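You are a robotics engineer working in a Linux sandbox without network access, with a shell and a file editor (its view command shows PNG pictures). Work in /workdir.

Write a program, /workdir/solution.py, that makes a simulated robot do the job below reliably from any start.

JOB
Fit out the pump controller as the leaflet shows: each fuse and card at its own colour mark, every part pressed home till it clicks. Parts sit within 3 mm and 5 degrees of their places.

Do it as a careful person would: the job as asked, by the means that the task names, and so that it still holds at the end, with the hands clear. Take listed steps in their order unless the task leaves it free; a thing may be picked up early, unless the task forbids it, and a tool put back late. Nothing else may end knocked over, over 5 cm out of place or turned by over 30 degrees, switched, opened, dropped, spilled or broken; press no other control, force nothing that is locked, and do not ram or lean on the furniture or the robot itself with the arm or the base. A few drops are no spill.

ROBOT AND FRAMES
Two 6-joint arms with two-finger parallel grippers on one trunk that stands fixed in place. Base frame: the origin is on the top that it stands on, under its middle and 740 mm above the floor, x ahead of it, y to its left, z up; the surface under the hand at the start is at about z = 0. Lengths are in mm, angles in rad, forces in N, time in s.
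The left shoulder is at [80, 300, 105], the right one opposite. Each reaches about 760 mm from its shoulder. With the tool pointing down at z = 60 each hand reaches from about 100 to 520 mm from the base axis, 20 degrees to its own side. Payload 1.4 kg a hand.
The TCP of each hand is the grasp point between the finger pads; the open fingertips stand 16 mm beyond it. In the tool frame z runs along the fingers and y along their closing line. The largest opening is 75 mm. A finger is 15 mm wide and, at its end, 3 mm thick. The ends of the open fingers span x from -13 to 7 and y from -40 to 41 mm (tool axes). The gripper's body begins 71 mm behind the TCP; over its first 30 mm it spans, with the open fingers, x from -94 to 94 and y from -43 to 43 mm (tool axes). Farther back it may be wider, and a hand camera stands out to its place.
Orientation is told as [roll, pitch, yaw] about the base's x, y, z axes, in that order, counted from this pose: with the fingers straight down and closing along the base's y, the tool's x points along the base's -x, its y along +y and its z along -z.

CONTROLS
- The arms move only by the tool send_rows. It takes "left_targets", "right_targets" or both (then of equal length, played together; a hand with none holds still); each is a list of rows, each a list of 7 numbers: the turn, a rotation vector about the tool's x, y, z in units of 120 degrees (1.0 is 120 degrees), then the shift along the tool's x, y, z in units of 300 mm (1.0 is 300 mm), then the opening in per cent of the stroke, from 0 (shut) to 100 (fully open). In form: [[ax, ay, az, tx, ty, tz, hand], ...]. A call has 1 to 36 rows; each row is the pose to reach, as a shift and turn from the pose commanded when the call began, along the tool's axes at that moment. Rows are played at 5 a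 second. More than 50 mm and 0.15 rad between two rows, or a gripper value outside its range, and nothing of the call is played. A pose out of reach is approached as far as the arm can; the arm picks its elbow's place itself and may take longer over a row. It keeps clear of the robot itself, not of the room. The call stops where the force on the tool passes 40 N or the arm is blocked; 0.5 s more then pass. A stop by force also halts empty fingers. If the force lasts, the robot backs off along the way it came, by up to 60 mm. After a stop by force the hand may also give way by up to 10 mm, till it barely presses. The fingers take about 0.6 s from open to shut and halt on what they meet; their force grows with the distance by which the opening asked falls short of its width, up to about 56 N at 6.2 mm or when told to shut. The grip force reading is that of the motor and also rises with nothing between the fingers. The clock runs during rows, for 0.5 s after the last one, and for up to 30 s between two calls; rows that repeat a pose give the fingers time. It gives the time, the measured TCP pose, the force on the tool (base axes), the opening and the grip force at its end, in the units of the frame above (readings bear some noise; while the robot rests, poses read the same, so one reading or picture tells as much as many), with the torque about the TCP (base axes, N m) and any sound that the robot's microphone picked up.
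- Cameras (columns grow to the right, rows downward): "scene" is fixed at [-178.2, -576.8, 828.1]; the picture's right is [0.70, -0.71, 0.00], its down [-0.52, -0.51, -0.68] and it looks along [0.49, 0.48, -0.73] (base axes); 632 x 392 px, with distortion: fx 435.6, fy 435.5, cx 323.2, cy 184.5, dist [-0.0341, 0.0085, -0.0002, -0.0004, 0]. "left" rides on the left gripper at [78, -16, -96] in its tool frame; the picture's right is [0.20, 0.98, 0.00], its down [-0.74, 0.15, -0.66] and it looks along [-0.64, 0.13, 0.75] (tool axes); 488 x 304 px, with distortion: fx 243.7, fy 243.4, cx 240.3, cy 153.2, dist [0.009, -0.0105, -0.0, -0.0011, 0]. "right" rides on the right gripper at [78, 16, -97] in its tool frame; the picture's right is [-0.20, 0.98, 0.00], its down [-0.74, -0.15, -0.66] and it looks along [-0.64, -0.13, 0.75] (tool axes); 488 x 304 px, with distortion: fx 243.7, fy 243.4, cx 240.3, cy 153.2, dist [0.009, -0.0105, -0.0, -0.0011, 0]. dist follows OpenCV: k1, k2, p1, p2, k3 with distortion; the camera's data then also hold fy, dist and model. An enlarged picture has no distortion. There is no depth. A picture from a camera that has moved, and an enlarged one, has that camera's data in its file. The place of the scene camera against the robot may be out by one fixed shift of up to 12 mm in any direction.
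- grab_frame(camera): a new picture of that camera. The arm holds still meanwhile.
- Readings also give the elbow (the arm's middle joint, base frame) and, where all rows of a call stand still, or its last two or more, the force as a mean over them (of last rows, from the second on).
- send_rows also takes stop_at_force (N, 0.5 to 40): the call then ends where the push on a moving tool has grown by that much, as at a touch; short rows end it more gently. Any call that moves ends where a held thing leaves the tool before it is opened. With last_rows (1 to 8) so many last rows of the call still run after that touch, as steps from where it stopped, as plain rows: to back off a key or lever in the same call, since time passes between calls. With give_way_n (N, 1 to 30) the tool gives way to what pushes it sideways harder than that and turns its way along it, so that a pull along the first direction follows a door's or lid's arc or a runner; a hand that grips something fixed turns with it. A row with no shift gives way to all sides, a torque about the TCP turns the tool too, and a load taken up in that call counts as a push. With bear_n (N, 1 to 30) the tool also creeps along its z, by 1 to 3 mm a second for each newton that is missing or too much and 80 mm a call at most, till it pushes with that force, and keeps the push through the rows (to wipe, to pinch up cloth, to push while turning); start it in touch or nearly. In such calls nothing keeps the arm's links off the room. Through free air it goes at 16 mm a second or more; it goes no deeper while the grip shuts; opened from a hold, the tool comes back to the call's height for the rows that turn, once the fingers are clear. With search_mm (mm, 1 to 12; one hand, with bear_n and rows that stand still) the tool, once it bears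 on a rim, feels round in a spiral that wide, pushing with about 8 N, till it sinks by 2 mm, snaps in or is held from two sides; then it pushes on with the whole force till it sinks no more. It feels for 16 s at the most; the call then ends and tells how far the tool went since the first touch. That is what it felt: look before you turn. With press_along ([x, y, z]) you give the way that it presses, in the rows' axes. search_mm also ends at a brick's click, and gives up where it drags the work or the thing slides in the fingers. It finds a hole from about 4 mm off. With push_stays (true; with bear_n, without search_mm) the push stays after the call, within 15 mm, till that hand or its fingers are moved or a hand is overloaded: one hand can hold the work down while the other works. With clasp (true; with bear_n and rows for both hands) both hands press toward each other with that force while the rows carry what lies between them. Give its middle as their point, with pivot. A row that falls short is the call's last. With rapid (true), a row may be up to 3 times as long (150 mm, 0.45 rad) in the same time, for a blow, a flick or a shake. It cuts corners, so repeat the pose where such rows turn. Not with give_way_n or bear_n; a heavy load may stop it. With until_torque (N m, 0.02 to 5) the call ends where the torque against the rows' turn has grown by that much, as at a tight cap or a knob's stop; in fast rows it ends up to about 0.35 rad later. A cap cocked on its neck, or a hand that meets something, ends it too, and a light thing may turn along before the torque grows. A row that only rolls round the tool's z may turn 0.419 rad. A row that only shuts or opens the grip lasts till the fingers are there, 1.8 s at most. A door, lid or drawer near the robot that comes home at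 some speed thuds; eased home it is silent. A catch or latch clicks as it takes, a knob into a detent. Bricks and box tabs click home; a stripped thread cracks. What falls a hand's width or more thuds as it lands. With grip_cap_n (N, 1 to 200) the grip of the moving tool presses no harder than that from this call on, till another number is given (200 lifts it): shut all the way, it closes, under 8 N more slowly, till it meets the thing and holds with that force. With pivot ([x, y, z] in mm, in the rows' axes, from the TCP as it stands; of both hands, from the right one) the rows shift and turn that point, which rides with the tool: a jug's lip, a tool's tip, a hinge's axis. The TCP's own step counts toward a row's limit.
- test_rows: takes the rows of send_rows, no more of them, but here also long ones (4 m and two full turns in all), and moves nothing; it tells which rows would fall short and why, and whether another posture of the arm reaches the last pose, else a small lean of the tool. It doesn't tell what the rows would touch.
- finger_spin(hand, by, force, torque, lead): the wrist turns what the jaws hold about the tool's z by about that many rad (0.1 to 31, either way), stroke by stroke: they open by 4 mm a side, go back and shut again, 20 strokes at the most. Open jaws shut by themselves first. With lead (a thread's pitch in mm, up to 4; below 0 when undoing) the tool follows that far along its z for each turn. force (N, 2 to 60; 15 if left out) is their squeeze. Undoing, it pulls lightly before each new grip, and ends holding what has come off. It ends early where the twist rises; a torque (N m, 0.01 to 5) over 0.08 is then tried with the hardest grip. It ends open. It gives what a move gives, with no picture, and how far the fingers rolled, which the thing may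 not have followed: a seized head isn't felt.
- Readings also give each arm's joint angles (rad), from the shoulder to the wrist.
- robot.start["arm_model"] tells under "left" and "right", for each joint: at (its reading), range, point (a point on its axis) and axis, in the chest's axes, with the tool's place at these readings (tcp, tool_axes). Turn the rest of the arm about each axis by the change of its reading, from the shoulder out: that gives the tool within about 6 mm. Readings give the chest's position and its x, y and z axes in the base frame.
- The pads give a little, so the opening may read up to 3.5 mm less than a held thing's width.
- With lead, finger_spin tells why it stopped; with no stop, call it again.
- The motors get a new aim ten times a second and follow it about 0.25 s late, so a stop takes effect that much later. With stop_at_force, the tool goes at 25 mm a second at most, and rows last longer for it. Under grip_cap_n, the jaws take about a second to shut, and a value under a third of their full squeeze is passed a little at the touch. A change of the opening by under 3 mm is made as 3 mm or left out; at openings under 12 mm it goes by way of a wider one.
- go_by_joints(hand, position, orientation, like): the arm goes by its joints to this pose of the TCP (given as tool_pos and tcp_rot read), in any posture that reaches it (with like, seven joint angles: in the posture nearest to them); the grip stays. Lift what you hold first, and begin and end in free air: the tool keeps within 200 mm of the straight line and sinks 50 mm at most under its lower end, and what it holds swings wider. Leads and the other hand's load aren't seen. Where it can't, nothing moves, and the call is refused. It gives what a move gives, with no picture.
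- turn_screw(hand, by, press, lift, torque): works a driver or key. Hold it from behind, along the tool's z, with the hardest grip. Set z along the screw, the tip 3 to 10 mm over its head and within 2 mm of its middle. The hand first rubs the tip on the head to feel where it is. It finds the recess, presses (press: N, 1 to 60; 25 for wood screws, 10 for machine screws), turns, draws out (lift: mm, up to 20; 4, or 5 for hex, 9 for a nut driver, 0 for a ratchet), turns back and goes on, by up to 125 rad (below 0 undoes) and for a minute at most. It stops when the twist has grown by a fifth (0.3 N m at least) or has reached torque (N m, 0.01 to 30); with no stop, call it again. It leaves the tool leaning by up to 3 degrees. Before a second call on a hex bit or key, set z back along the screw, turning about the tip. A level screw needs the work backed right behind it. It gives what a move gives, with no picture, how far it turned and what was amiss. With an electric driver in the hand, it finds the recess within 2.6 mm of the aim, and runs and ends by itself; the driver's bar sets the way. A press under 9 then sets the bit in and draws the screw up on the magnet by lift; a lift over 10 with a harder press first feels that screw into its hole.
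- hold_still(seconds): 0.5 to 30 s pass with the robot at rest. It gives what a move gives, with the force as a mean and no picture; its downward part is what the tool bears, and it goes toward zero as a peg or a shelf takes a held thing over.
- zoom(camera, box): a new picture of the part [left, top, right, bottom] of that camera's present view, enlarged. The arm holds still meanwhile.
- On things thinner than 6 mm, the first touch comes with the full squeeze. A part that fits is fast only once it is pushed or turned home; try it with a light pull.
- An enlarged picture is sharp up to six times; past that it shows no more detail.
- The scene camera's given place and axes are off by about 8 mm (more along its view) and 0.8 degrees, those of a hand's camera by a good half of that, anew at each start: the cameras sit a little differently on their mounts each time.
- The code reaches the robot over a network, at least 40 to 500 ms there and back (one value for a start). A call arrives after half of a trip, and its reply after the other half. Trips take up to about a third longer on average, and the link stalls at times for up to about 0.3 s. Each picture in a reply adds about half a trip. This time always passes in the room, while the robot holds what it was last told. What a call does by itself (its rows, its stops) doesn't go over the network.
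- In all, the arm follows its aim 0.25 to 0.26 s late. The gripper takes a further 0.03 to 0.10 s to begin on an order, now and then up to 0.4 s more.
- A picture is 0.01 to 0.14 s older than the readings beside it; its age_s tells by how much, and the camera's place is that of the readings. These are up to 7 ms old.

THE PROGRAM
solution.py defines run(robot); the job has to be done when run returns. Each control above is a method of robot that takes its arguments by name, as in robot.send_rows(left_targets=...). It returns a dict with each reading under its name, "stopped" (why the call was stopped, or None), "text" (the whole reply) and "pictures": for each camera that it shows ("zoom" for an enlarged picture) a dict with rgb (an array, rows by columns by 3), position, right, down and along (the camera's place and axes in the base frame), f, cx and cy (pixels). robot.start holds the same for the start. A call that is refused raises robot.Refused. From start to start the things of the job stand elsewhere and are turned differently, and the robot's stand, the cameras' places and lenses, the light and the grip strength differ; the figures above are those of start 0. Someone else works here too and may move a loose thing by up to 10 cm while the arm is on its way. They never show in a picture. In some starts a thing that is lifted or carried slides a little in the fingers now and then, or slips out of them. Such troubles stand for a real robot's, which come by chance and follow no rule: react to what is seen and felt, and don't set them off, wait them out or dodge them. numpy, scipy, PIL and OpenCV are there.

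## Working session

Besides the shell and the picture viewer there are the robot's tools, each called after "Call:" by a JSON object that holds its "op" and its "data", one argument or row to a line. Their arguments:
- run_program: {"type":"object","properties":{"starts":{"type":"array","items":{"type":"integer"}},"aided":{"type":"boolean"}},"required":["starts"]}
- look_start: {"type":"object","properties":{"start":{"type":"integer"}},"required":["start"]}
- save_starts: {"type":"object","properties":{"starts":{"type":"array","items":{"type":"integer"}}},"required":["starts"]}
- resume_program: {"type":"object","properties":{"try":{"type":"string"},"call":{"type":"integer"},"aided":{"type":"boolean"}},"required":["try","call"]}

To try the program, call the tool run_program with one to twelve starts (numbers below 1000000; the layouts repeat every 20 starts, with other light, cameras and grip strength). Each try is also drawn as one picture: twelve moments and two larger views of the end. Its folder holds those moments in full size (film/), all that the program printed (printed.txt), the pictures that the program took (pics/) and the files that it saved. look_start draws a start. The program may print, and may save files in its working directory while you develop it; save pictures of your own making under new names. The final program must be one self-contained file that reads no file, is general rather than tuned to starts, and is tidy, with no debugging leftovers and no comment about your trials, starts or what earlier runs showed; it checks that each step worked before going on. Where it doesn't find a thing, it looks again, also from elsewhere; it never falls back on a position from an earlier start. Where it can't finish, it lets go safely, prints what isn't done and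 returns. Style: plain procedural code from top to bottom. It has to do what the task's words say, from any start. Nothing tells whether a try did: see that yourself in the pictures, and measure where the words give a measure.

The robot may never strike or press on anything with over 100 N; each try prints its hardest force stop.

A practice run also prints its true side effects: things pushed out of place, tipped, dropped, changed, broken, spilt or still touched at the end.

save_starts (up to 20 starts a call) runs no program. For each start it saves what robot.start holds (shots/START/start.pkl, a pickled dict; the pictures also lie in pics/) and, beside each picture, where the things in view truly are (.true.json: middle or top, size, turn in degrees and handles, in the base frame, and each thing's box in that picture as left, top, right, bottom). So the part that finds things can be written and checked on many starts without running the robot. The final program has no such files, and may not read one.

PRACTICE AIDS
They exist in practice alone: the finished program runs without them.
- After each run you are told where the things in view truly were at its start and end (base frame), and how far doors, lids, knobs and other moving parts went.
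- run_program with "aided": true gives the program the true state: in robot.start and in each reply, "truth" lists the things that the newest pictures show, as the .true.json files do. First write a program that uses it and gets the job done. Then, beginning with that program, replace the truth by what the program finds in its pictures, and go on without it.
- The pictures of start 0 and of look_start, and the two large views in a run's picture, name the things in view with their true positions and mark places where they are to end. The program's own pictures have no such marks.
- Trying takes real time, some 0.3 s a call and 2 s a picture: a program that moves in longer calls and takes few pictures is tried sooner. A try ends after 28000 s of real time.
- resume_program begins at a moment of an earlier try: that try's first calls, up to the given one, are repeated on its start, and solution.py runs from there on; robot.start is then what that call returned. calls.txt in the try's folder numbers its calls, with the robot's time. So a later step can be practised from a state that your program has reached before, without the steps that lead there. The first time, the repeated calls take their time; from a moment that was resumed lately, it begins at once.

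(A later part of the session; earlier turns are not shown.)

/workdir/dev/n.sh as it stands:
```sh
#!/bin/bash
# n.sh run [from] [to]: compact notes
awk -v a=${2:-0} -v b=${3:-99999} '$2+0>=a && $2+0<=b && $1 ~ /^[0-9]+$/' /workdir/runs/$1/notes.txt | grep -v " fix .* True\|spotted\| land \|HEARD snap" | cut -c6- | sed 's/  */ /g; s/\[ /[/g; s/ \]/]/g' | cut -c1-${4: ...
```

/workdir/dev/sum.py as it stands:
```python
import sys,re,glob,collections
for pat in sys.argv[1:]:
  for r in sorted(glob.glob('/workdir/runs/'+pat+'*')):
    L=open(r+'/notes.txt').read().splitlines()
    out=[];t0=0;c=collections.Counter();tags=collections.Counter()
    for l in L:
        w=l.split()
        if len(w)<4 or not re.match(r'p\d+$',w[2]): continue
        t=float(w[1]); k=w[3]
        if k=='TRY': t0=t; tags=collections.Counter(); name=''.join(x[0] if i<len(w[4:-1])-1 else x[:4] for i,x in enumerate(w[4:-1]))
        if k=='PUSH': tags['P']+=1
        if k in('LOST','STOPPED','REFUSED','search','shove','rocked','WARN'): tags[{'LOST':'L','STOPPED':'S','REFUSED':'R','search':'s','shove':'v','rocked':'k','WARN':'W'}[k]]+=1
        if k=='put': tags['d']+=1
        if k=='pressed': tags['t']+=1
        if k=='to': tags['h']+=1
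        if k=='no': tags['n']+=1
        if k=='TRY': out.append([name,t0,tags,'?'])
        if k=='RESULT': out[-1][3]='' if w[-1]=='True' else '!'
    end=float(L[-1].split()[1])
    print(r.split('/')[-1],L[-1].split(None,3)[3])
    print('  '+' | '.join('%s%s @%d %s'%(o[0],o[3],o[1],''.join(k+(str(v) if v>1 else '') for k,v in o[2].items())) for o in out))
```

Call:
{"op": "run_program", "data": {
  "starts": [50,51,52,53,54,55,56,57,58,59],
  "aided": true
}}

```text
start 50: the program ran to its end; ended at 2993 s after 1542 calls; force stops 0; side effects: none; picture: runs/024_start50/film.png
truly, at the start (base frame, mm): converter module middle [470.0, 377.0, 18.0], turned 155.0 degrees; processor module middle [530.0, 303.0, 17.0], turned 7.0 degrees; red blade fuse middle [228.0, -332.0, 11.0], turned 57.0 degrees; yellow blade fuse middle [353.0, -195.0, 11.0], turned -134.0 degrees; blue blade fuse middle [371.0, -440.0, 3.0], turned -140.0 degrees; green blade fuse middle [304.0, -316.0, 11.0], turned -74.0 degrees; terminal plug middle [286.0, -208.0, 15.0], turned 158.0 degrees; terminal plug middle [183.0, -362.0, 7.0], turned -67.0 degrees; cube relay middle [466.0, -77.0, 21.0], turned 102.0 degrees; cube relay middle [395.0, -248.0, 29.0], turned -90.0 degrees; cube relay middle [507.0, -272.0, 21.0], turned 175.0 degrees; cube relay middle [459.0, -273.0, 21.0], turned -112.0 degrees; red output card middle [312.0, 231.0, 18.0], turned -69.0 degrees; white sensor card middle [191.0, 202.0, 9.0], turned 30.0 degrees; yellow input card middle [437.0, 250.0, 12.0], turned -104.0 degrees; controller kit board middle [375.0, 0.0, 11.0], turned -90.0 degrees
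truly, at the end (base frame, mm): converter module middle [384.0, 30.0, 34.0], turned -90.0 degrees; wireless module middle [281.0, 32.0, 32.0], turned -90.0 degrees; processor module middle [280.0, 98.0, 33.0], turned -90.0 degrees; finned cooler middle [131.0, 354.0, 9.0], turned 125.0 degrees; red blade fuse middle [333.0, -14.0, 33.0], turned -90.0 degrees; yellow blade fuse middle [333.0, -50.0, 33.0], turned -90.0 degrees; blue blade fuse middle [333.0, -86.0, 33.0], turned -90.0 degrees; green blade fuse middle [333.0, -122.0, 33.0], turned 90.0 degrees; terminal plug middle [279.0, -86.0, 35.0], turned -90.0 degrees; terminal plug middle [279.0, -50.0, 35.0], turned -90.0 degrees; terminal plug middle [279.0, -14.0, 35.0], turned -90.0 degrees; terminal plug middle [279.0, -122.0, 35.0], turned -90.0 degrees; cube relay middle [384.0, -50.0, 42.0], turned -90.0 degrees; cube relay middle [384.0, -14.0, 42.0], turned -90.0 degrees; cube relay middle [385.0, -122.0, 42.0], turned -89.0 degrees; cube relay middle [385.0, -86.0, 42.0], turned -89.0 degrees
Not fitted: cooler

start 51: the program ran to its end; ended at 3119 s after 1622 calls; force stops 6, the hardest at 41 N; side effects: none; picture: runs/024_start51/film.png
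truly, at the start (base frame, mm): converter module middle [363.0, 309.0, 13.0], turned -168.0 degrees; wireless module middle [293.0, 273.0, 16.0], turned -133.0 degrees; processor module middle [423.0, 291.0, 16.0], turned 91.0 degrees; finned cooler middle [235.0, 287.0, 14.0], turned 127.0 degrees; red blade fuse middle [302.0, -438.0, 11.0], turned 0.0 degrees; yellow blade fuse middle [338.0, -319.0, 11.0], turned 174.0 degrees; blue blade fuse middle [360.0, -526.0, 3.0], turned 160.0 degrees; green blade fuse middle [248.0, -372.0, 11.0], turned -95.0 degrees; terminal plug middle [303.0, -280.0, 15.0], turned 53.0 degrees; terminal plug middle [289.0, -522.0, 7.0], turned -118.0 degrees; terminal plug middle [177.0, -441.0, 7.0], turned -128.0 degrees; terminal plug middle [234.0, -502.0, 7.0], turned 162.0 degrees; cube relay middle [488.0, -272.0, 21.0], turned -144.0 degrees; cube relay middle [434.0, -330.0, 21.0], turned -149.0 degrees; cube relay middle [496.0, -371.0, 21.0], turned 140.0 degrees; cube relay middle [395.0, -458.0, 29.0], turned -90.0 degrees
truly, at the end (base frame, mm): converter module middle [385.0, -69.0, 34.0], turned -90.0 degrees; wireless module middle [281.0, -67.0, 32.0], turned -90.0 degrees; processor module middle [281.0, -1.0, 33.0], turned -90.0 degrees; finned cooler middle [281.0, -3.0, 46.0], turned -90.0 degrees; red blade fuse middle [333.0, -113.0, 33.0], turned 90.0 degrees; yellow blade fuse middle [333.0, -149.0, 33.0], turned 90.0 degrees; blue blade fuse middle [333.0, -185.0, 33.0], turned -90.0 degrees; green blade fuse middle [333.0, -221.0, 33.0], turned 90.0 degrees; terminal plug middle [279.0, -221.0, 36.0], turned -89.0 degrees; terminal plug middle [279.0, -113.0, 35.0], turned -90.0 degrees; terminal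 plug middle [279.0, -185.0, 35.0], turned -90.0 degrees; terminal plug middle [279.0, -149.0, 35.0], turned -90.0 degrees; cube relay middle [385.0, -185.0, 42.0], turned -89.0 degrees; cube relay middle [385.0, -221.0, 42.0], turned -89.0 degrees; cube relay middle [385.0, -149.0, 42.0], turned -89.0 degrees; cube relay middle [385.0, -113.0, 42.0], turned -90.0 degrees
All parts are fitted.

start 52: the program ran to its end; ended at 2306 s after 1296 calls; force stops 0; side effects: none; picture: runs/024_start52/film.png
truly, at the start (base frame, mm): converter module middle [492.0, 325.0, 18.0], turned -167.0 degrees; wireless module middle [304.0, 332.0, 16.0], turned -129.0 degrees; processor module middle [367.0, 327.0, 18.0], turned 96.0 degrees; finned cooler middle [203.0, 354.0, 11.0], turned -151.0 degrees; red blade fuse middle [349.0, -336.0, 11.0], turned -96.0 degrees; yellow blade fuse middle [325.0, -242.0, 20.0], turned -90.0 degrees; blue blade fuse middle [259.0, -459.0, 3.0], turned 86.0 degrees; green blade fuse middle [347.0, -287.0, 11.0], turned -52.0 degrees; terminal plug middle [193.0, -161.0, 8.0], turned 49.0 degrees; terminal plug middle [187.0, -384.0, 7.0], turned -175.0 degrees; terminal plug middle [381.0, -463.0, 7.0], turned -10.0 degrees; terminal plug middle [338.0, -493.0, 7.0], turned -21.0 degrees; cube relay middle [456.0, -244.0, 21.0], turned 125.0 degrees; cube relay middle [436.0, -313.0, 21.0], turned 112.0 degrees; cube relay middle [503.0, -313.0, 21.0], turned 170.0 degrees; cube relay middle [395.0, -408.0, 29.0], turned -90.0 degrees
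truly, at the end (base frame, mm): converter module middle [384.0, -20.0, 34.0], turned -90.0 degrees; processor module middle [280.0, 48.0, 33.0], turned -90.0 degrees; finned cooler middle [280.0, 46.0, 46.0], turned -90.0 degrees; red blade fuse middle [332.0, -64.0, 33.0], turned 90.0 degrees; yellow blade fuse middle [332.0, -100.0, 34.0], turned -90.0 degrees; blue blade fuse middle [332.0, -136.0, 33.0], turned -90.0 degrees; green blade fuse middle [332.0, -172.0, 33.0], turned 90.0 degrees; terminal plug middle [278.0, -64.0, 35.0], turned -90.0 degrees; terminal plug middle [278.0, -100.0, 35.0], turned -90.0 degrees; terminal plug middle [278.0, -172.0, 35.0], turned -90.0 degrees; terminal plug middle [278.0, -136.0, 35.0], turned -90.0 degrees; cube relay middle [384.0, -172.0, 42.0], turned -90.0 degrees; cube relay middle [384.0, -100.0, 42.0], turned -90.0 degrees; cube relay middle [384.0, -136.0, 42.0], turned -91.0 degrees; cube relay middle [384.0, -64.0, 42.0], turned -90.0 degrees; red output card middle [396.0, 48.0, 46.0], turned -90.0 degrees
All parts are fitted.

start 53: the program ran to its end; ended at 1856 s after 1074 calls; force stops 0; side effects: none; picture: runs/024_start53/film.png
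truly, at the start (base frame, mm): converter module middle [477.0, 364.0, 18.0], turned -92.0 degrees; wireless module middle [182.0, 375.0, 8.0], turned 152.0 degrees; processor module middle [449.0, 287.0, 17.0], turned 104.0 degrees; finned cooler middle [294.0, 426.0, 15.0], turned 100.0 degrees; red blade fuse middle [337.0, -286.0, 11.0], turned 146.0 degrees; yellow blade fuse middle [358.0, -157.0, 11.0], turned 148.0 degrees; blue blade fuse middle [364.0, -439.0, 3.0], turned 138.0 degrees; green blade fuse middle [226.0, -201.0, 11.0], turned -43.0 degrees; terminal plug middle [169.0, -93.0, 7.0], turned -58.0 degrees; terminal plug middle [301.0, -232.0, 15.0], turned -111.0 degrees; terminal plug middle [257.0, -365.0, 7.0], turned 135.0 degrees; terminal plug middle [193.0, -247.0, 7.0], turned 135.0 degrees; cube relay middle [503.0, -93.0, 21.0], turned -153.0 degrees; cube relay middle [478.0, -173.0, 21.0], turned 125.0 degrees; cube relay middle [427.0, -171.0, 21.0], turned 138.0 degrees; cube relay middle [503.0, -223.0, 21.0], turned 153.0 degrees
truly, at the end (base frame, mm): converter module middle [384.0, 80.0, 34.0], turned -90.0 degrees; wireless module middle [280.0, 82.0, 32.0], turned -90.0 degrees; processor module middle [280.0, 148.0, 33.0], turned -90.0 degrees; finned cooler middle [280.0, 146.0, 46.0], turned -90.0 degrees; red blade fuse middle [332.0, 36.0, 33.0], turned 90.0 degrees; yellow blade fuse middle [332.0, 0.0, 33.0], turned -90.0 degrees; blue blade fuse middle [332.0, -36.0, 33.0], turned 90.0 degrees; green blade fuse middle [332.0, -72.0, 33.0], turned 90.0 degrees; terminal plug middle [278.0, -36.0, 35.0], turned -90.0 degrees; terminal plug middle [278.0, 36.0, 35.0], turned -90.0 degrees; terminal plug middle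 [278.0, 0.0, 35.0], turned -90.0 degrees; terminal plug middle [278.0, -72.0, 35.0], turned -90.0 degrees; cube relay middle [384.0, -36.0, 42.0], turned -90.0 degrees; cube relay middle [384.0, 0.0, 42.0], turned -90.0 degrees; cube relay middle [384.0, -72.0, 42.0], turned -89.0 degrees; cube relay middle [384.0, 36.0, 42.0], turned -90.0 degrees
All parts are fitted.

start 54: the program ran to its end; ended at 2571 s after 1379 calls; force stops 0; side effects: none; picture: runs/024_start54/film.png
truly, at the start (base frame, mm): converter module middle [495.0, 45.0, 18.0], turned 28.0 degrees; wireless module middle [228.0, 53.0, 16.0], turned -146.0 degrees; processor module middle [481.0, -18.0, 17.0], turned 15.0 degrees; finned cooler middle [112.0, 91.0, 11.0], turned -48.0 degrees; yellow blade fuse middle [325.0, -442.0, 20.0], turned -90.0 degrees; blue blade fuse middle [336.0, -644.0, 6.0], turned 171.0 degrees; green blade fuse middle [343.0, -487.0, 11.0], turned -6.0 degrees; terminal plug middle [238.0, -436.0, 15.0], turned -16.0 degrees; terminal plug middle [228.0, -680.0, 7.0], turned -121.0 degrees; terminal plug middle [196.0, -495.0, 8.0], turned 133.0 degrees; terminal plug middle [194.0, -643.0, 7.0], turned 156.0 degrees; cube relay middle [515.0, -233.0, 21.0], turned 167.0 degrees; cube relay middle [475.0, -491.0, 21.0], turned 142.0 degrees; cube relay middle [395.0, -554.0, 29.0], turned -90.0 degrees; cube relay middle [449.0, -542.0, 21.0], turned 127.0 degrees; red output card middle [301.0, -3.0, 12.0], turned -87.0 degrees
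truly, at the end (base frame, mm): converter module middle [384.0, -220.0, 34.0], turned -90.0 degrees; wireless module middle [280.0, -218.0, 32.0], turned -90.0 degrees; processor module middle [280.0, -152.0, 33.0], turned -90.0 degrees; finned cooler middle [280.0, -154.0, 46.0], turned -90.0 degrees; red blade fuse middle [332.0, -264.0, 34.0], turned -90.0 degrees; yellow blade fuse middle [332.0, -300.0, 34.0], turned -90.0 degrees; blue blade fuse middle [332.0, -336.0, 33.0], turned -90.0 degrees; green blade fuse middle [332.0, -372.0, 33.0], turned 90.0 degrees; terminal plug middle [278.0, -264.0, 35.0], turned -90.0 degrees; terminal plug middle [278.0, -372.0, 35.0], turned -90.0 degrees; terminal plug middle [278.0, -300.0, 35.0], turned -90.0 degrees; terminal plug middle [278.0, -336.0, 35.0], turned -90.0 degrees; cube relay middle [384.0, -336.0, 42.0], turned -89.0 degrees; cube relay middle [384.0, -372.0, 42.0], turned -90.0 degrees; cube relay middle [384.0, -264.0, 42.0], turned -90.0 degrees; cube relay middle [384.0, -300.0, 42.0], turned -90.0 degrees
All parts are fitted.

start 55: the program ran to its end; ended at 2445 s after 1303 calls; force stops 1, the hardest at 41 N; side effects: none; picture: runs/024_start55/film.png
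truly, at the start (base frame, mm): converter module middle [515.0, 289.0, 18.0], turned 14.0 degrees; wireless module middle [179.0, 300.0, 8.0], turned -95.0 degrees; processor module middle [524.0, 214.0, 17.0], turned 20.0 degrees; finned cooler middle [249.0, 319.0, 19.0], turned 90.0 degrees; red blade fuse middle [299.0, -347.0, 11.0], turned 114.0 degrees; yellow blade fuse middle [356.0, -230.0, 11.0], turned 14.0 degrees; blue blade fuse middle [297.0, -506.0, 3.0], turned -55.0 degrees; green blade fuse middle [352.0, -275.0, 11.0], turned 99.0 degrees; terminal plug middle [202.0, -231.0, 9.0], turned 90.0 degrees; terminal plug middle [401.0, -443.0, 12.0], turned -96.0 degrees; terminal plug middle [291.0, -428.0, 15.0], turned -75.0 degrees; terminal plug middle [337.0, -386.0, 17.0], turned 130.0 degrees; cube relay middle [482.0, -166.0, 21.0], turned -119.0 degrees; cube relay middle [427.0, -289.0, 21.0], turned 133.0 degrees; cube relay middle [499.0, -276.0, 21.0], turned 98.0 degrees; cube relay middle [458.0, -341.0, 21.0], turned -133.0 degrees
truly, at the end (base frame, mm): converter module middle [384.0, -20.0, 34.0], turned -90.0 degrees; wireless module middle [280.0, -18.0, 32.0], turned -90.0 degrees; processor module middle [280.0, 48.0, 33.0], turned -90.0 degrees; finned cooler middle [280.0, 46.0, 46.0], turned 90.0 degrees; red blade fuse middle [332.0, -64.0, 33.0], turned -90.0 degrees; yellow blade fuse middle [332.0, -100.0, 33.0], turned 90.0 degrees; blue blade fuse middle [332.0, -136.0, 33.0], turned -90.0 degrees; green blade fuse middle [332.0, -172.0, 33.0], turned 90.0 degrees; terminal plug middle [278.0, -172.0, 35.0], turned -90.0 degrees; terminal plug middle [278.0, -136.0, 35.0], turned -90.0 degrees; terminal plug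 middle [278.0, -100.0, 35.0], turned -90.0 degrees; terminal plug middle [278.0, -64.0, 35.0], turned -90.0 degrees; cube relay middle [384.0, -172.0, 42.0], turned -91.0 degrees; cube relay middle [384.0, -136.0, 42.0], turned -90.0 degrees; cube relay middle [384.0, -64.0, 42.0], turned -90.0 degrees; cube relay middle [384.0, -100.0, 42.0], turned -90.0 degrees
All parts are fitted.

start 56: the program ran to its end; ended at 2992 s after 1409 calls; force stops 0; side effects: none; picture: runs/024_start56/film.png
truly, at the start (base frame, mm): converter module middle [493.0, 308.0, 18.0], turned 59.0 degrees; wireless module middle [279.0, 333.0, 11.0], turned -98.0 degrees; processor module middle [480.0, 193.0, 17.0], turned -39.0 degrees; finned cooler middle [206.0, 345.0, 9.0], turned -120.0 degrees; terminal plug middle [160.0, -191.0, 7.0], turned -120.0 degrees; terminal plug middle [232.0, -347.0, 15.0], turned -87.0 degrees; terminal plug middle [260.0, -445.0, 8.0], turned -33.0 degrees; terminal plug middle [184.0, -436.0, 7.0], turned 173.0 degrees; cube relay middle [503.0, -157.0, 21.0], turned -149.0 degrees; cube relay middle [404.0, -325.0, 29.0], turned 48.0 degrees; cube relay middle [476.0, -310.0, 21.0], turned -102.0 degrees; cube relay middle [395.0, -408.0, 29.0], turned -90.0 degrees; red output card middle [295.0, 148.0, 12.0], turned 86.0 degrees; white sensor card middle [181.0, 189.0, 8.0], turned -3.0 degrees; yellow input card middle [393.0, 204.0, 21.0], turned 131.0 degrees; controller kit board middle [375.0, -50.0, 11.0], turned -90.0 degrees
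truly, at the end (base frame, mm): converter module middle [384.0, -20.0, 34.0], turned -90.0 degrees; wireless module middle [280.0, -18.0, 32.0], turned -90.0 degrees; processor module middle [280.0, 48.0, 33.0], turned -90.0 degrees; finned cooler middle [280.0, 46.0, 46.0], turned 90.0 degrees; red blade fuse middle [332.0, -64.0, 33.0], turned -90.0 degrees; yellow blade fuse middle [332.0, -100.0, 33.0], turned 90.0 degrees; blue blade fuse middle [332.0, -136.0, 33.0], turned 90.0 degrees; green blade fuse middle [332.0, -172.0, 33.0], turned 90.0 degrees; terminal plug middle [278.0, -172.0, 35.0], turned -90.0 degrees; terminal plug middle [278.0, -64.0, 35.0], turned -90.0 degrees; terminal plug middle [278.0, -136.0, 35.0], turned -90.0 degrees; terminal plug middle [278.0, -100.0, 35.0], turned -90.0 degrees; cube relay middle [384.0, -64.0, 42.0], turned -90.0 degrees; cube relay middle [384.0, -172.0, 42.0], turned -89.0 degrees; cube relay middle [384.0, -100.0, 42.0], turned -90.0 degrees; red output card middle [396.0, 48.0, 46.0], turned -90.0 degrees
All parts are fitted.

start 57: the program ran to its end; ended at 4314 s after 2066 calls; force stops 1, the hardest at 40 N; side effects: none; picture: runs/024_start57/film.png
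truly, at the start (base frame, mm): converter module middle [390.0, 359.0, 10.0], turned 38.0 degrees; processor module middle [535.0, 214.0, 17.0], turned 32.0 degrees; finned cooler middle [318.0, 327.0, 19.0], turned -148.0 degrees; red blade fuse middle [293.0, -327.0, 11.0], turned -152.0 degrees; yellow blade fuse middle [325.0, -242.0, 20.0], turned -90.0 degrees; blue blade fuse middle [294.0, -474.0, 3.0], turned -171.0 degrees; terminal plug middle [179.0, -235.0, 7.0], turned 23.0 degrees; terminal plug middle [158.0, -274.0, 7.0], turned 117.0 degrees; terminal plug middle [164.0, -332.0, 7.0], turned 121.0 degrees; terminal plug middle [375.0, -454.0, 7.0], turned -59.0 degrees; cube relay middle [478.0, -253.0, 21.0], turned -139.0 degrees; cube relay middle [395.0, -298.0, 29.0], turned -90.0 degrees; cube relay middle [510.0, -299.0, 21.0], turned -177.0 degrees; cube relay middle [447.0, -329.0, 21.0], turned -145.0 degrees; red output card middle [281.0, 155.0, 19.0], turned 11.0 degrees; white sensor card middle [125.0, 41.0, 4.0], turned 106.0 degrees
truly, at the end (base frame, mm): converter module middle [384.0, -20.0, 34.0], turned -90.0 degrees; wireless module middle [150.0, 272.0, 8.0], turned 179.0 degrees; processor module middle [280.0, 48.0, 33.0], turned -90.0 degrees; finned cooler middle [280.0, 46.0, 46.0], turned -90.0 degrees; red blade fuse middle [332.0, -64.0, 33.0], turned 90.0 degrees; yellow blade fuse middle [332.0, -100.0, 33.0], turned -90.0 degrees; blue blade fuse middle [332.0, -136.0, 33.0], turned -90.0 degrees; green blade fuse middle [332.0, -172.0, 33.0], turned -90.0 degrees; terminal plug middle [278.0, -100.0, 35.0], turned -90.0 degrees; terminal plug middle [154.0, -275.0, 7.0], turned 125.0 degrees; terminal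 plug middle [151.0, -327.0, 7.0], turned 124.0 degrees; terminal plug middle [278.0, -64.0, 35.0], turned -90.0 degrees; cube relay middle [384.0, -136.0, 42.0], turned -89.0 degrees; cube relay middle [384.0, -64.0, 42.0], turned -90.0 degrees; cube relay middle [384.0, -100.0, 42.0], turned -89.0 degrees; cube relay middle [384.0, -172.0, 42.0], turned -89.0 degrees
Not fitted: wireless, plug, plug

start 58: the program ran to its end; ended at 2654 s after 1353 calls; force stops 0; side effects: none; picture: runs/024_start58/film.png
truly, at the start (base frame, mm): converter module middle [411.0, 224.0, 18.0], turned 42.0 degrees; wireless module middle [179.0, 220.0, 8.0], turned -13.0 degrees; processor module middle [454.0, 105.0, 17.0], turned 150.0 degrees; finned cooler middle [278.0, 213.0, 19.0], turned -2.0 degrees; red blade fuse middle [288.0, -457.0, 11.0], turned -42.0 degrees; yellow blade fuse middle [325.0, -342.0, 20.0], turned -90.0 degrees; blue blade fuse middle [139.0, -564.0, 3.0], turned -46.0 degrees; green blade fuse middle [253.0, -376.0, 11.0], turned -70.0 degrees; terminal plug middle [207.0, -323.0, 14.0], turned -137.0 degrees; terminal plug middle [355.0, -401.0, 15.0], turned 7.0 degrees; terminal plug middle [305.0, -564.0, 7.0], turned -75.0 degrees; terminal plug middle [210.0, -395.0, 15.0], turned 52.0 degrees; cube relay middle [520.0, -313.0, 21.0], turned -134.0 degrees; cube relay middle [395.0, -398.0, 29.0], turned -90.0 degrees; cube relay middle [448.0, -420.0, 21.0], turned 172.0 degrees; cube relay middle [395.0, -508.0, 29.0], turned -90.0 degrees
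truly, at the end (base frame, mm): converter module middle [384.0, -120.0, 34.0], turned -90.0 degrees; wireless module middle [280.0, -118.0, 32.0], turned -90.0 degrees; processor module middle [280.0, -52.0, 33.0], turned -90.0 degrees; finned cooler middle [280.0, -54.0, 46.0], turned 90.0 degrees; red blade fuse middle [332.0, -164.0, 33.0], turned 90.0 degrees; yellow blade fuse middle [332.0, -200.0, 33.0], turned 90.0 degrees; blue blade fuse middle [332.0, -236.0, 33.0], turned -90.0 degrees; green blade fuse middle [332.0, -272.0, 33.0], turned 90.0 degrees; terminal plug middle [278.0, -272.0, 35.0], turned -90.0 degrees; terminal plug middle [278.0, -164.0, 35.0], turned -90.0 degrees; terminal plug middle [278.0, -236.0, 35.0], turned -90.0 degrees; terminal plug middle [278.0, -200.0, 35.0], turned -90.0 degrees; cube relay middle [384.0, -272.0, 42.0], turned -90.0 degrees; cube relay middle [384.0, -164.0, 42.0], turned -90.0 degrees; cube relay middle [384.0, -236.0, 42.0], turned -90.0 degrees; cube relay middle [384.0, -200.0, 42.0], turned -90.0 degrees
All parts are fitted.

start 59: the program ran to its end; ended at 2261 s after 1314 calls; force stops 0; side effects: none; picture: runs/024_start59/film.png
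truly, at the start (base frame, mm): converter module middle [423.0, 288.0, 19.0], turned 71.0 degrees; wireless module middle [199.0, 251.0, 9.0], turned -12.0 degrees; processor module middle [528.0, 315.0, 17.0], turned -75.0 degrees; finned cooler middle [264.0, 324.0, 19.0], turned -133.0 degrees; yellow blade fuse middle [344.0, -246.0, 11.0], turned -10.0 degrees; terminal plug middle [172.0, -244.0, 7.0], turned 126.0 degrees; terminal plug middle [187.0, -411.0, 7.0], turned -148.0 degrees; terminal plug middle [251.0, -450.0, 7.0], turned 173.0 degrees; terminal plug middle [359.0, -490.0, 7.0], turned 75.0 degrees; cube relay middle [475.0, -153.0, 21.0], turned -173.0 degrees; cube relay middle [509.0, -325.0, 21.0], turned 127.0 degrees; cube relay middle [482.0, -269.0, 21.0], turned 116.0 degrees; cube relay middle [491.0, -413.0, 21.0], turned 117.0 degrees; red output card middle [331.0, 172.0, 32.0], turned -90.0 degrees; white sensor card middle [201.0, 146.0, 10.0], turned 134.0 degrees; yellow input card middle [421.0, 217.0, 12.0], turned 116.0 degrees
truly, at the end (base frame, mm): converter module middle [384.0, -20.0, 34.0], turned -90.0 degrees; wireless module middle [280.0, -18.0, 32.0], turned -90.0 degrees; processor module middle [280.0, 48.0, 33.0], turned -90.0 degrees; finned cooler middle [280.0, 46.0, 46.0], turned -90.0 degrees; red blade fuse middle [332.0, -64.0, 33.0], turned 90.0 degrees; yellow blade fuse middle [332.0, -100.0, 33.0], turned -90.0 degrees; blue blade fuse middle [332.0, -136.0, 33.0], turned -90.0 degrees; green blade fuse middle [332.0, -172.0, 33.0], turned 90.0 degrees; terminal plug middle [278.0, -172.0, 35.0], turned -90.0 degrees; terminal plug middle [278.0, -100.0, 35.0], turned -90.0 degrees; terminal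 plug middle [278.0, -136.0, 35.0], turned -90.0 degrees; terminal plug middle [278.0, -64.0, 35.0], turned -90.0 degrees; cube relay middle [384.0, -64.0, 42.0], turned -89.0 degrees; cube relay middle [384.0, -100.0, 42.0], turned -90.0 degrees; cube relay middle [384.0, -136.0, 42.0], turned -90.0 degrees; cube relay middle [384.0, -172.0, 42.0], turned -90.0 degrees
All parts are fitted.
```

```bash
cd /workdir; python dev/sum.py 024; for s in 50 51 52 53 54 55 56 57 58 59; do tail -1 runs/024_start$s/notes.txt; done
```

```text
024_start50 cpu 355.83 wall 5864.35 MB 355.00
  wire @174 P | conv @291 h2P | proc @408 h2P | cool? @534 sW | cool? @592 W | cool? @616 W | cool? @640 W | cool? @663 v | cool? @692 v | cool? @723 v | cool? @751 v | cool? @780 v | cool? @788 sv | yfuse? @839 v | rfuse @853 h2P | gfuse @1000 h3S2P2 | bfuse @1224 W3hP | yfuse @1329 s2hP | plug? @1601  | plug! @1624 hd | plug @1692 h2nP | plug @1835 hP | plug @1947 sh2P | plug @2106 P | rela @2185 P | rela @2265 hP | rela @2366 h2P | rela @2503 h2P | rcard @2643 h2P | ycard @2786 hP | wcard @2885 hP
024_start51 cpu 376.13 wall 6923.51 MB 354.89
  wire @159 h2P | conv @315 s2hP | proc @644 h2P | cool @782 P | gfuse! @854 d | rfuse @896 hP | yfuse @986 hP | bfuse @1075 hP | gfuse! @1171 d | gfuse @1213 h2P | plug! @1339 hd | plug @1409 hP | plug @1505 hP | plug @1602 h3P | plug @1745 P | rela @1812 P2 | rela @1916 h2P | rela! @2044 h3S6P6d | rela @2470 h2P | rela @2590 P | rcard @2674 hP | ycard? @2770  | wcard? @2790 W | ycard @2816 h3P | wcard? @2961 W | wcard? @2991 W | wcard @3016 hP
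024_start52 cpu 298.58 wall 5169.19 MB 352.93
  wire @149 h2P | conv @300 sP | proc @390 h2P | cool @506 hP | yfuse @599 P | gfuse @655 hP | rfuse @737 hP | bfuse @823 h2P | plug @950 h2P | plug @1061 hP | plug @1148 h2P | plug @1264 h2P | rela @1383 P | rela @1444 h8P2 | rela @1710 h4P | rela @1865 h2P2 | rcard @2023 hP | wcard @2119 hP | ycard @2211 hP
024_start53 cpu 237.57 wall 4102.02 MB 349.01
  wire @153 P | conv @247 P | proc @300 P | cool @373 P | rfuse @430 hP | yfuse @513 h3P | gfuse @644 hP | bfuse @730 hP | plug @816 hP | plug @908 hP | plug @995 hP | plug @1092 hP | rela? @1191  | rela @1213 nhP | rela @1313 hP | rela @1398 hP | rela @1488 h2P | rcard @1606 P | ycard @1680 P | wcard @1754 hP
024_start54 cpu 304.26 wall 5558.89 MB 347.20
  wire @165 P | conv! @262 P6d | conv @497 P | proc @560 h2P | cool @690 P | yfuse @754 P | rfuse @813 PS | gfuse? @872 v | bfuse! @898 d | bfuse? @942 v | gfuse! @965 d | bfuse @1003 h2P | gfuse @1138 h2P | plug @1266 nh2P | plug @1389 P | plug @1460 h3P | plug @1602 h4P | rela @1754 P | rela @1827 h2P | rela @1956 h3P | rela @2120 h2P | ycard @2246 hP | rcard @2345 hP | wcard @2461 hP
024_start55 cpu 291.98 wall 5282.02 MB 355.09
  wire @164 h2P | conv @334 P2 | proc @452 P | cool @533 P | rfuse @602 hP | gfuse @698 h2P | yfuse @826 hP | bfuse? @938  | bfuse @962 sh2P | plug @1122 hP | plug @1217 hP | plug @1311 h2P | plug @1436 h2P | rela @1564 h2P | rela @1686 h3SP2 | rela @1875 h2P | rela @2005 h3P | rcard @2159 P | ycard @2229 P2 | wcard @2347 hP
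024_start56 cpu 328.11 wall 5552.99 MB 347.70
  wire @193 h2P | conv? @366  | conv? @395  | conv @423 P | proc @497 P | cool? @589 W | cool? @621 SW2n | cool? @640 W | cool? @665 W | cool? @692 v | cool @722 P | yfuse @808 h2P | gfuse @956 h2P | rfuse @1093 h2P | bfuse? @1227 s2 | bfuse @1415 sh2P | plug @1589 hP | plug @1694 hP | plug @1800 h2P | plug @1939 h2P | rela @2089 h2P | rela @2227 P | rela @2303 h2P | rela @2444 h2P | ycard @2572 hP | rcard @2688 hP | wcard? @2796 SW2n | wcard? @2828 W | wcard @2856 hP
024_start57 cpu 650.52 wall 6814.13 MB 342.71
  wire? @164 W | wire? @220 W3n | wire? @245 v | wire? @280 v | wire? @312 v | wire? @324 v | wire? @336 v | wire? @347 v | wire? @358 v | wire? @370 v | conv? @381 s2 | conv? @633 s2 | conv @880 s2h5P3 | proc @1433 P | cool @1502 P | gfuse @1571 SP | yfuse @1632 P | rfuse @1700 hP | bfuse @1794 hPS | plug @1900 hP | plug? @1999 v | plug? @2040 sv | plug @2110 hP | plug? @2223 v | plug? @2250 sv | plug? @2341 sv | plug? @2417 W6v | plug? @2442 s2v | plug? @2688 sv | plug? @2779 v | plug? @2783 v | plug? @2794 sv | plug? @2880 v | plug? @2886 v | plug? @2892 sv | plug? @2937 sv | plug? @2983 sv | plug? @3046 sv | plug? @3097 sv | plug? @3168 s2 | plug? @3385 sW3v | rela @3448 P | rela @3538 nh2P | rela @3676 h2P | rela @3818 h2P | rcard? @3944  | ycard @3970 hP | wcard @4078 h2P | rcard @4219 hP
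024_start58 cpu 305.36 wall 5507.15 MB 358.55
  wire @173 h2P | conv @332 h2P | proc @460 P | cool @533 P | yfuse @603 P | gfuse? @679 v | rfuse @721 hPS | bfuse @815 h2P | gfuse @948 h2P | plug @1075 h2P | plug! @1200 h2d | plug? @1294 v | plug! @1321 h5d | plug @1497 shP | plug @1644 h2P | plug @1789 h2P | rela @1905 P | rela @1977 P | rela @2052 h2P | rela @2192 h2P | ycard @2329 hP | rcard @2445 hP | wcard @2547 hP
024_start59 cpu 288.27 wall 4718.71 MB 354.06
  wire @143 h2P | conv? @295  | conv @319 P | proc @378 P | cool @439 P | rfuse @495 hP | bfuse? @574 v | gfuse @604 h2P | yfuse? @713 v | bfuse? @737 v | yfuse? @762 v | yfuse @784 hP | bfuse? @865 v | bfuse @895 h2P | plug @1006 h2P | plug @1115 hP | plug @1200 h2P | plug @1322 nh2P | rela @1437 h2P | rela @1551 h2P2 | rela @1713 h2P | rela @1828 h2P | rcard @1947 P | ycard! @2012 hd | wcard @2080 hP | ycard @2169 hP
1542 2993.1 p486 cpu 355.83 wall 5864.35 MB 355.00
1622 3118.4 p471 cpu 376.13 wall 6923.51 MB 354.89
1296 2305.6 p382 cpu 298.58 wall 5169.19 MB 352.93
1074 1856.4 p320 cpu 237.57 wall 4102.02 MB 349.01
1379 2570.6 p399 cpu 304.26 wall 5558.89 MB 347.20
1303 2444.8 p385 cpu 291.98 wall 5282.02 MB 355.09
1409 2991.5 p420 cpu 328.11 wall 5552.99 MB 347.70
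2066 4314.3 p782 cpu 650.52 wall 6814.13 MB 342.71
1353 2654.2 p382 cpu 305.36 wall 5507.15 MB 358.55
1314 2260.5 p367 cpu 288.27 wall 4718.71 MB 354.06
```

```bash
cd /workdir && dev/n.sh 024_start50 530 840 170 | grep -v "aimed\|stage\| fix " | head -90
```

```text
 530.8 p87 PUSH processor 0 True 0.84 [-0.07 -0.44 0.21 0.37 0.2 0.84] (0, 0)
 534.2 p88 seated? processor 0.55 1.46 [0.47 -0.91 0.24 -0.01 0.14 1.29]
 534.2 p88 RESULT processor True
 534.2 p88 TRY cooler 1
 538.1 p89 study cooler [-186.99 364.62 11.95] [0.18 -0.27 0.94] [3407.47 3080.15 2636.35] 2.13 0.45 2.13
 543.4 p90 study cooler [-186.82 365.1 13.73] [0.18 -0.31 0.94] [1577.76 1423.1 1293.4] -0.26 0.24 -2.57
 543.4 p90 search cooler 135 [-182.01 360.52 14.72]
 574.4 p99 study cooler [-186.18 361.64 11.17] [-0.01 0.02 1.] [3565.33 2629.53 2460.88] 2.02 0.64 2.02
 579.4 p101 study cooler [-186.96 360.91 9.84] [0. 0. 1.] [4410.53 2369.71 2019.92] 2.33 0.71 2.62
 579.4 p101 plan cooler 6.46 ('left', 'x', 0.94, 2.8)
 586.9 p102 before pick 0.46 2.53 [-0.5 -0.24 -0.17 0.16 -0.16 1.36]
 586.9 p102 pick left 5 8.81 [0.18 -0.47 -0.86] [-187.86 363.44 24.64]
 590.4 p102 WARN left hand out of reach, approached as far as the arm can
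 592.4 p102 TRY cooler 2
 594.4 p104 study cooler [-186.68 360.55 10.26] [-0. -0.01 1.] [2807.99 2025.52 2017.] 2.48 0.61 2.48
 601.9 p105 study cooler [-186.5 360.68 10.23] [0. -0.01 1.] [3641.18 2265.39 2187.07] 2.27 0.62 2.06
 601.9 p105 plan cooler 7.92 ('left', 'x', 0.94, 2.8)
 611.0 p106 before pick 0.47 2.56 [-0.49 -0.32 -0.14 -0.07 -0.12 1.12]
 611.0 p106 pick left 5 8.86 [0.19 -0.48 -0.86] [-187.71 363.08 24.71]
 614.6 p106 WARN left hand out of reach, approached as far as the arm can
 616.6 p106 TRY cooler 3
 618.8 p108 study cooler [-186.72 360.68 9.95] [0. -0.01 1.] [2812.49 2078.06 2066.92] 2.55 0.63 2.55
 626.2 p109 study cooler [-186.64 360.64 10.49] [-0. 0.01 1.] [3659.89 2354.13 2162.76] 2.31 0.63 2.07
 626.2 p109 plan cooler 6.40 ('left', 'x', 0.94, 2.8)
 635.6 p110 before pick 0.47 2.52 [0.7 0.21 0.22 -0.23 -0.63 1.29]
 635.6 p110 pick left 5 8.99 [0.19 -0.48 -0.86] [-187.86 363.98 24.76]
 638.9 p110 WARN left hand out of reach, approached as far as the arm can
 640.9 p110 TRY cooler 4
 642.9 p112 study cooler [-186.75 360.81 10.61] [-0.02 0.01 1.] [3543.3 2668.27 2254.08] 2.18 0.66 2.18
 649.3 p113 study cooler [-186.72 360.81 10.87] [-0.01 0.01 1.] [3985.11 2455.03 2442.57] 2.08 0.65 1.99
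 649.3 p113 plan cooler 7.92 ('left', 'x', 0.94, 2.8)
 658.3 p114 before pick 0.47 2.52 [0.52 0.29 -0.01 -0.2 0.33 1.15]
 658.3 p114 pick left 5 8.79 [0.2 -0.47 -0.86] [-187.8 363.18 24.73]
 661.7 p114 WARN left hand out of reach, approached as far as the arm can
 663.7 p114 TRY cooler 5
 665.7 p116 study cooler [-186.69 360.51 10.36] [0.01 -0.01 1.] [2854.05 2151.47 2083.57] 2.53 0.62 2.53
 673.9 p118 study cooler [-186.57 360.56 10.97] [-0.01 -0. 1.] [3507.38 2175.65 1865.98] 2.22 0.65 1.91
 673.9 p118 plan cooler 9.33 ('left', 'x', 0.94, 2.8)
 673.9 p118 shove cooler left 4.03 [-6. -10.39 0.] [-0.3 0.17 -0.94]
 687.9 p120 crept [1.18 -0.62 -0.85]
 690.3 p120 shoved 6.44
 692.3 p120 TRY cooler 6
 694.3 p122 study cooler [-193.42 360.5 12.39] [-0.07 -0.18 0.98] [1235.4 1202.65 1186.69] 1.60 0.51 1.60
 700.9 p124 study cooler [-190.55 353.83 11.12] [-0.22 0.04 0.97] [2376.42 2176.81 2033.26] 2.54 0.49 2.45
 700.9 p124 plan cooler inf
 700.9 p124 plan cooler inf
 700.9 p124 shove cooler left 5.52 [-6. -10.39 0.] [-0.3 0.17 -0.94]
 718.6 p126 crept [-0.79 0.15 -1.67]
 721.0 p126 shoved 4.28
 723.0 p126 TRY cooler 7
 725.0 p128 study cooler [-196.22 355.17 13.47] [-0.04 -0.24 0.97] [1325.74 1148.35 1106.72] 2.64 0.58 2.64
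 731.8 p130 study cooler [-195.02 356.75 9.04] [0.5 0. 0.87] [3400.33 2354.11 2084.64] 2.70 0.65 2.78
 731.8 p130 plan cooler inf
 731.8 p130 plan cooler inf
 731.8 p130 shove cooler left 6.49 [-3.11 -11.59 0.] [-0.33 0.09 -0.94]
 747.2 p132 crept [0.02 0.18 -1.14]
 749.6 p132 shoved 5.98
 751.6 p132 TRY cooler 8
 753.6 p134 study cooler [-203.48 354.21 21.04] [0.41 -0.84 0.36] [935.47 926.34 899.81] 2.45 0.34 2.45
 761.1 p136 study cooler [-197.21 355.09 9.25] [-0.5 -0. 0.87] [2384.64 1643.81 1540.74] 2.63 0.68 2.73
 761.1 p136 plan cooler inf
 761.1 p136 plan cooler inf
 761.1 p136 shove cooler left 7.43 [-3.11 -11.59 0.] [-0.33 0.09 -0.94]
 776.2 p138 crept [0.41 -0.33 -1.07]
 778.6 p138 shoved 8.06
 780.6 p138 TRY cooler 9
 782.5 p140 study cooler [-197.56 351.8 16.52] [0.17 -0.34 0.93] [1042.53 1032.25 1023.67] 2.70 0.58 2.70
 788.9 p142 study cooler [-198.67 354.19 9.25] [0.5 0. 0.86] [2996.75 1941.62 1925.63] 2.61 0.66 2.66
 788.9 p142 plan cooler inf
 788.9 p142 plan cooler inf
 788.9 p142 shove cooler left inf [12. 0. 0.] [0. 0. -1.]
 788.9 p142 TRY cooler 10
 795.0 p144 study cooler [-198.96 353.84 8.92] [-0.48 -0. 0.88] [3279.12 2335.05 2330.08] 2.82 0.67 2.82
 801.1 p146 study cooler [-198.95 353.84 8.93] [-0.48 -0. 0.88] [1639.33 1100.27 1074.47] 1.41 0.33 0.00
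 801.1 p146 search cooler 135 [-198.75 354.23 9.7]
 821.4 p152 study cooler [-199.21 354.02 8.61] [-0.52 -0.01 0.86] [2858.04 1849.07 1826.96] 2.85 0.65 2.85
 828.1 p154 study cooler [-199.23 354.03 8.56] [-0.52 -0.01 0.86] [1428.08 915.62 891.59] 1.42 0.32 0.00
 832.5 p156 study cooler [-196.89 349.78 17.88] [0.04 -0.47 0.88] [1896.54 1706.26 1659.79] 2.10 0.49 2.10
 839.7 p158 study cooler [-200.24 353.6 10.93] [0.31 0.07 0.95] [1592.25 1256.26 944.51] 2.62 0.52 2.67
 839.7 p158 plan cooler inf
 839.7 p158 plan cooler inf
 839.7 p158 shove cooler left inf [12. 0. 0.] [0. 0. -1.]
 839.7 p158 TRY yellow fuse 1
```

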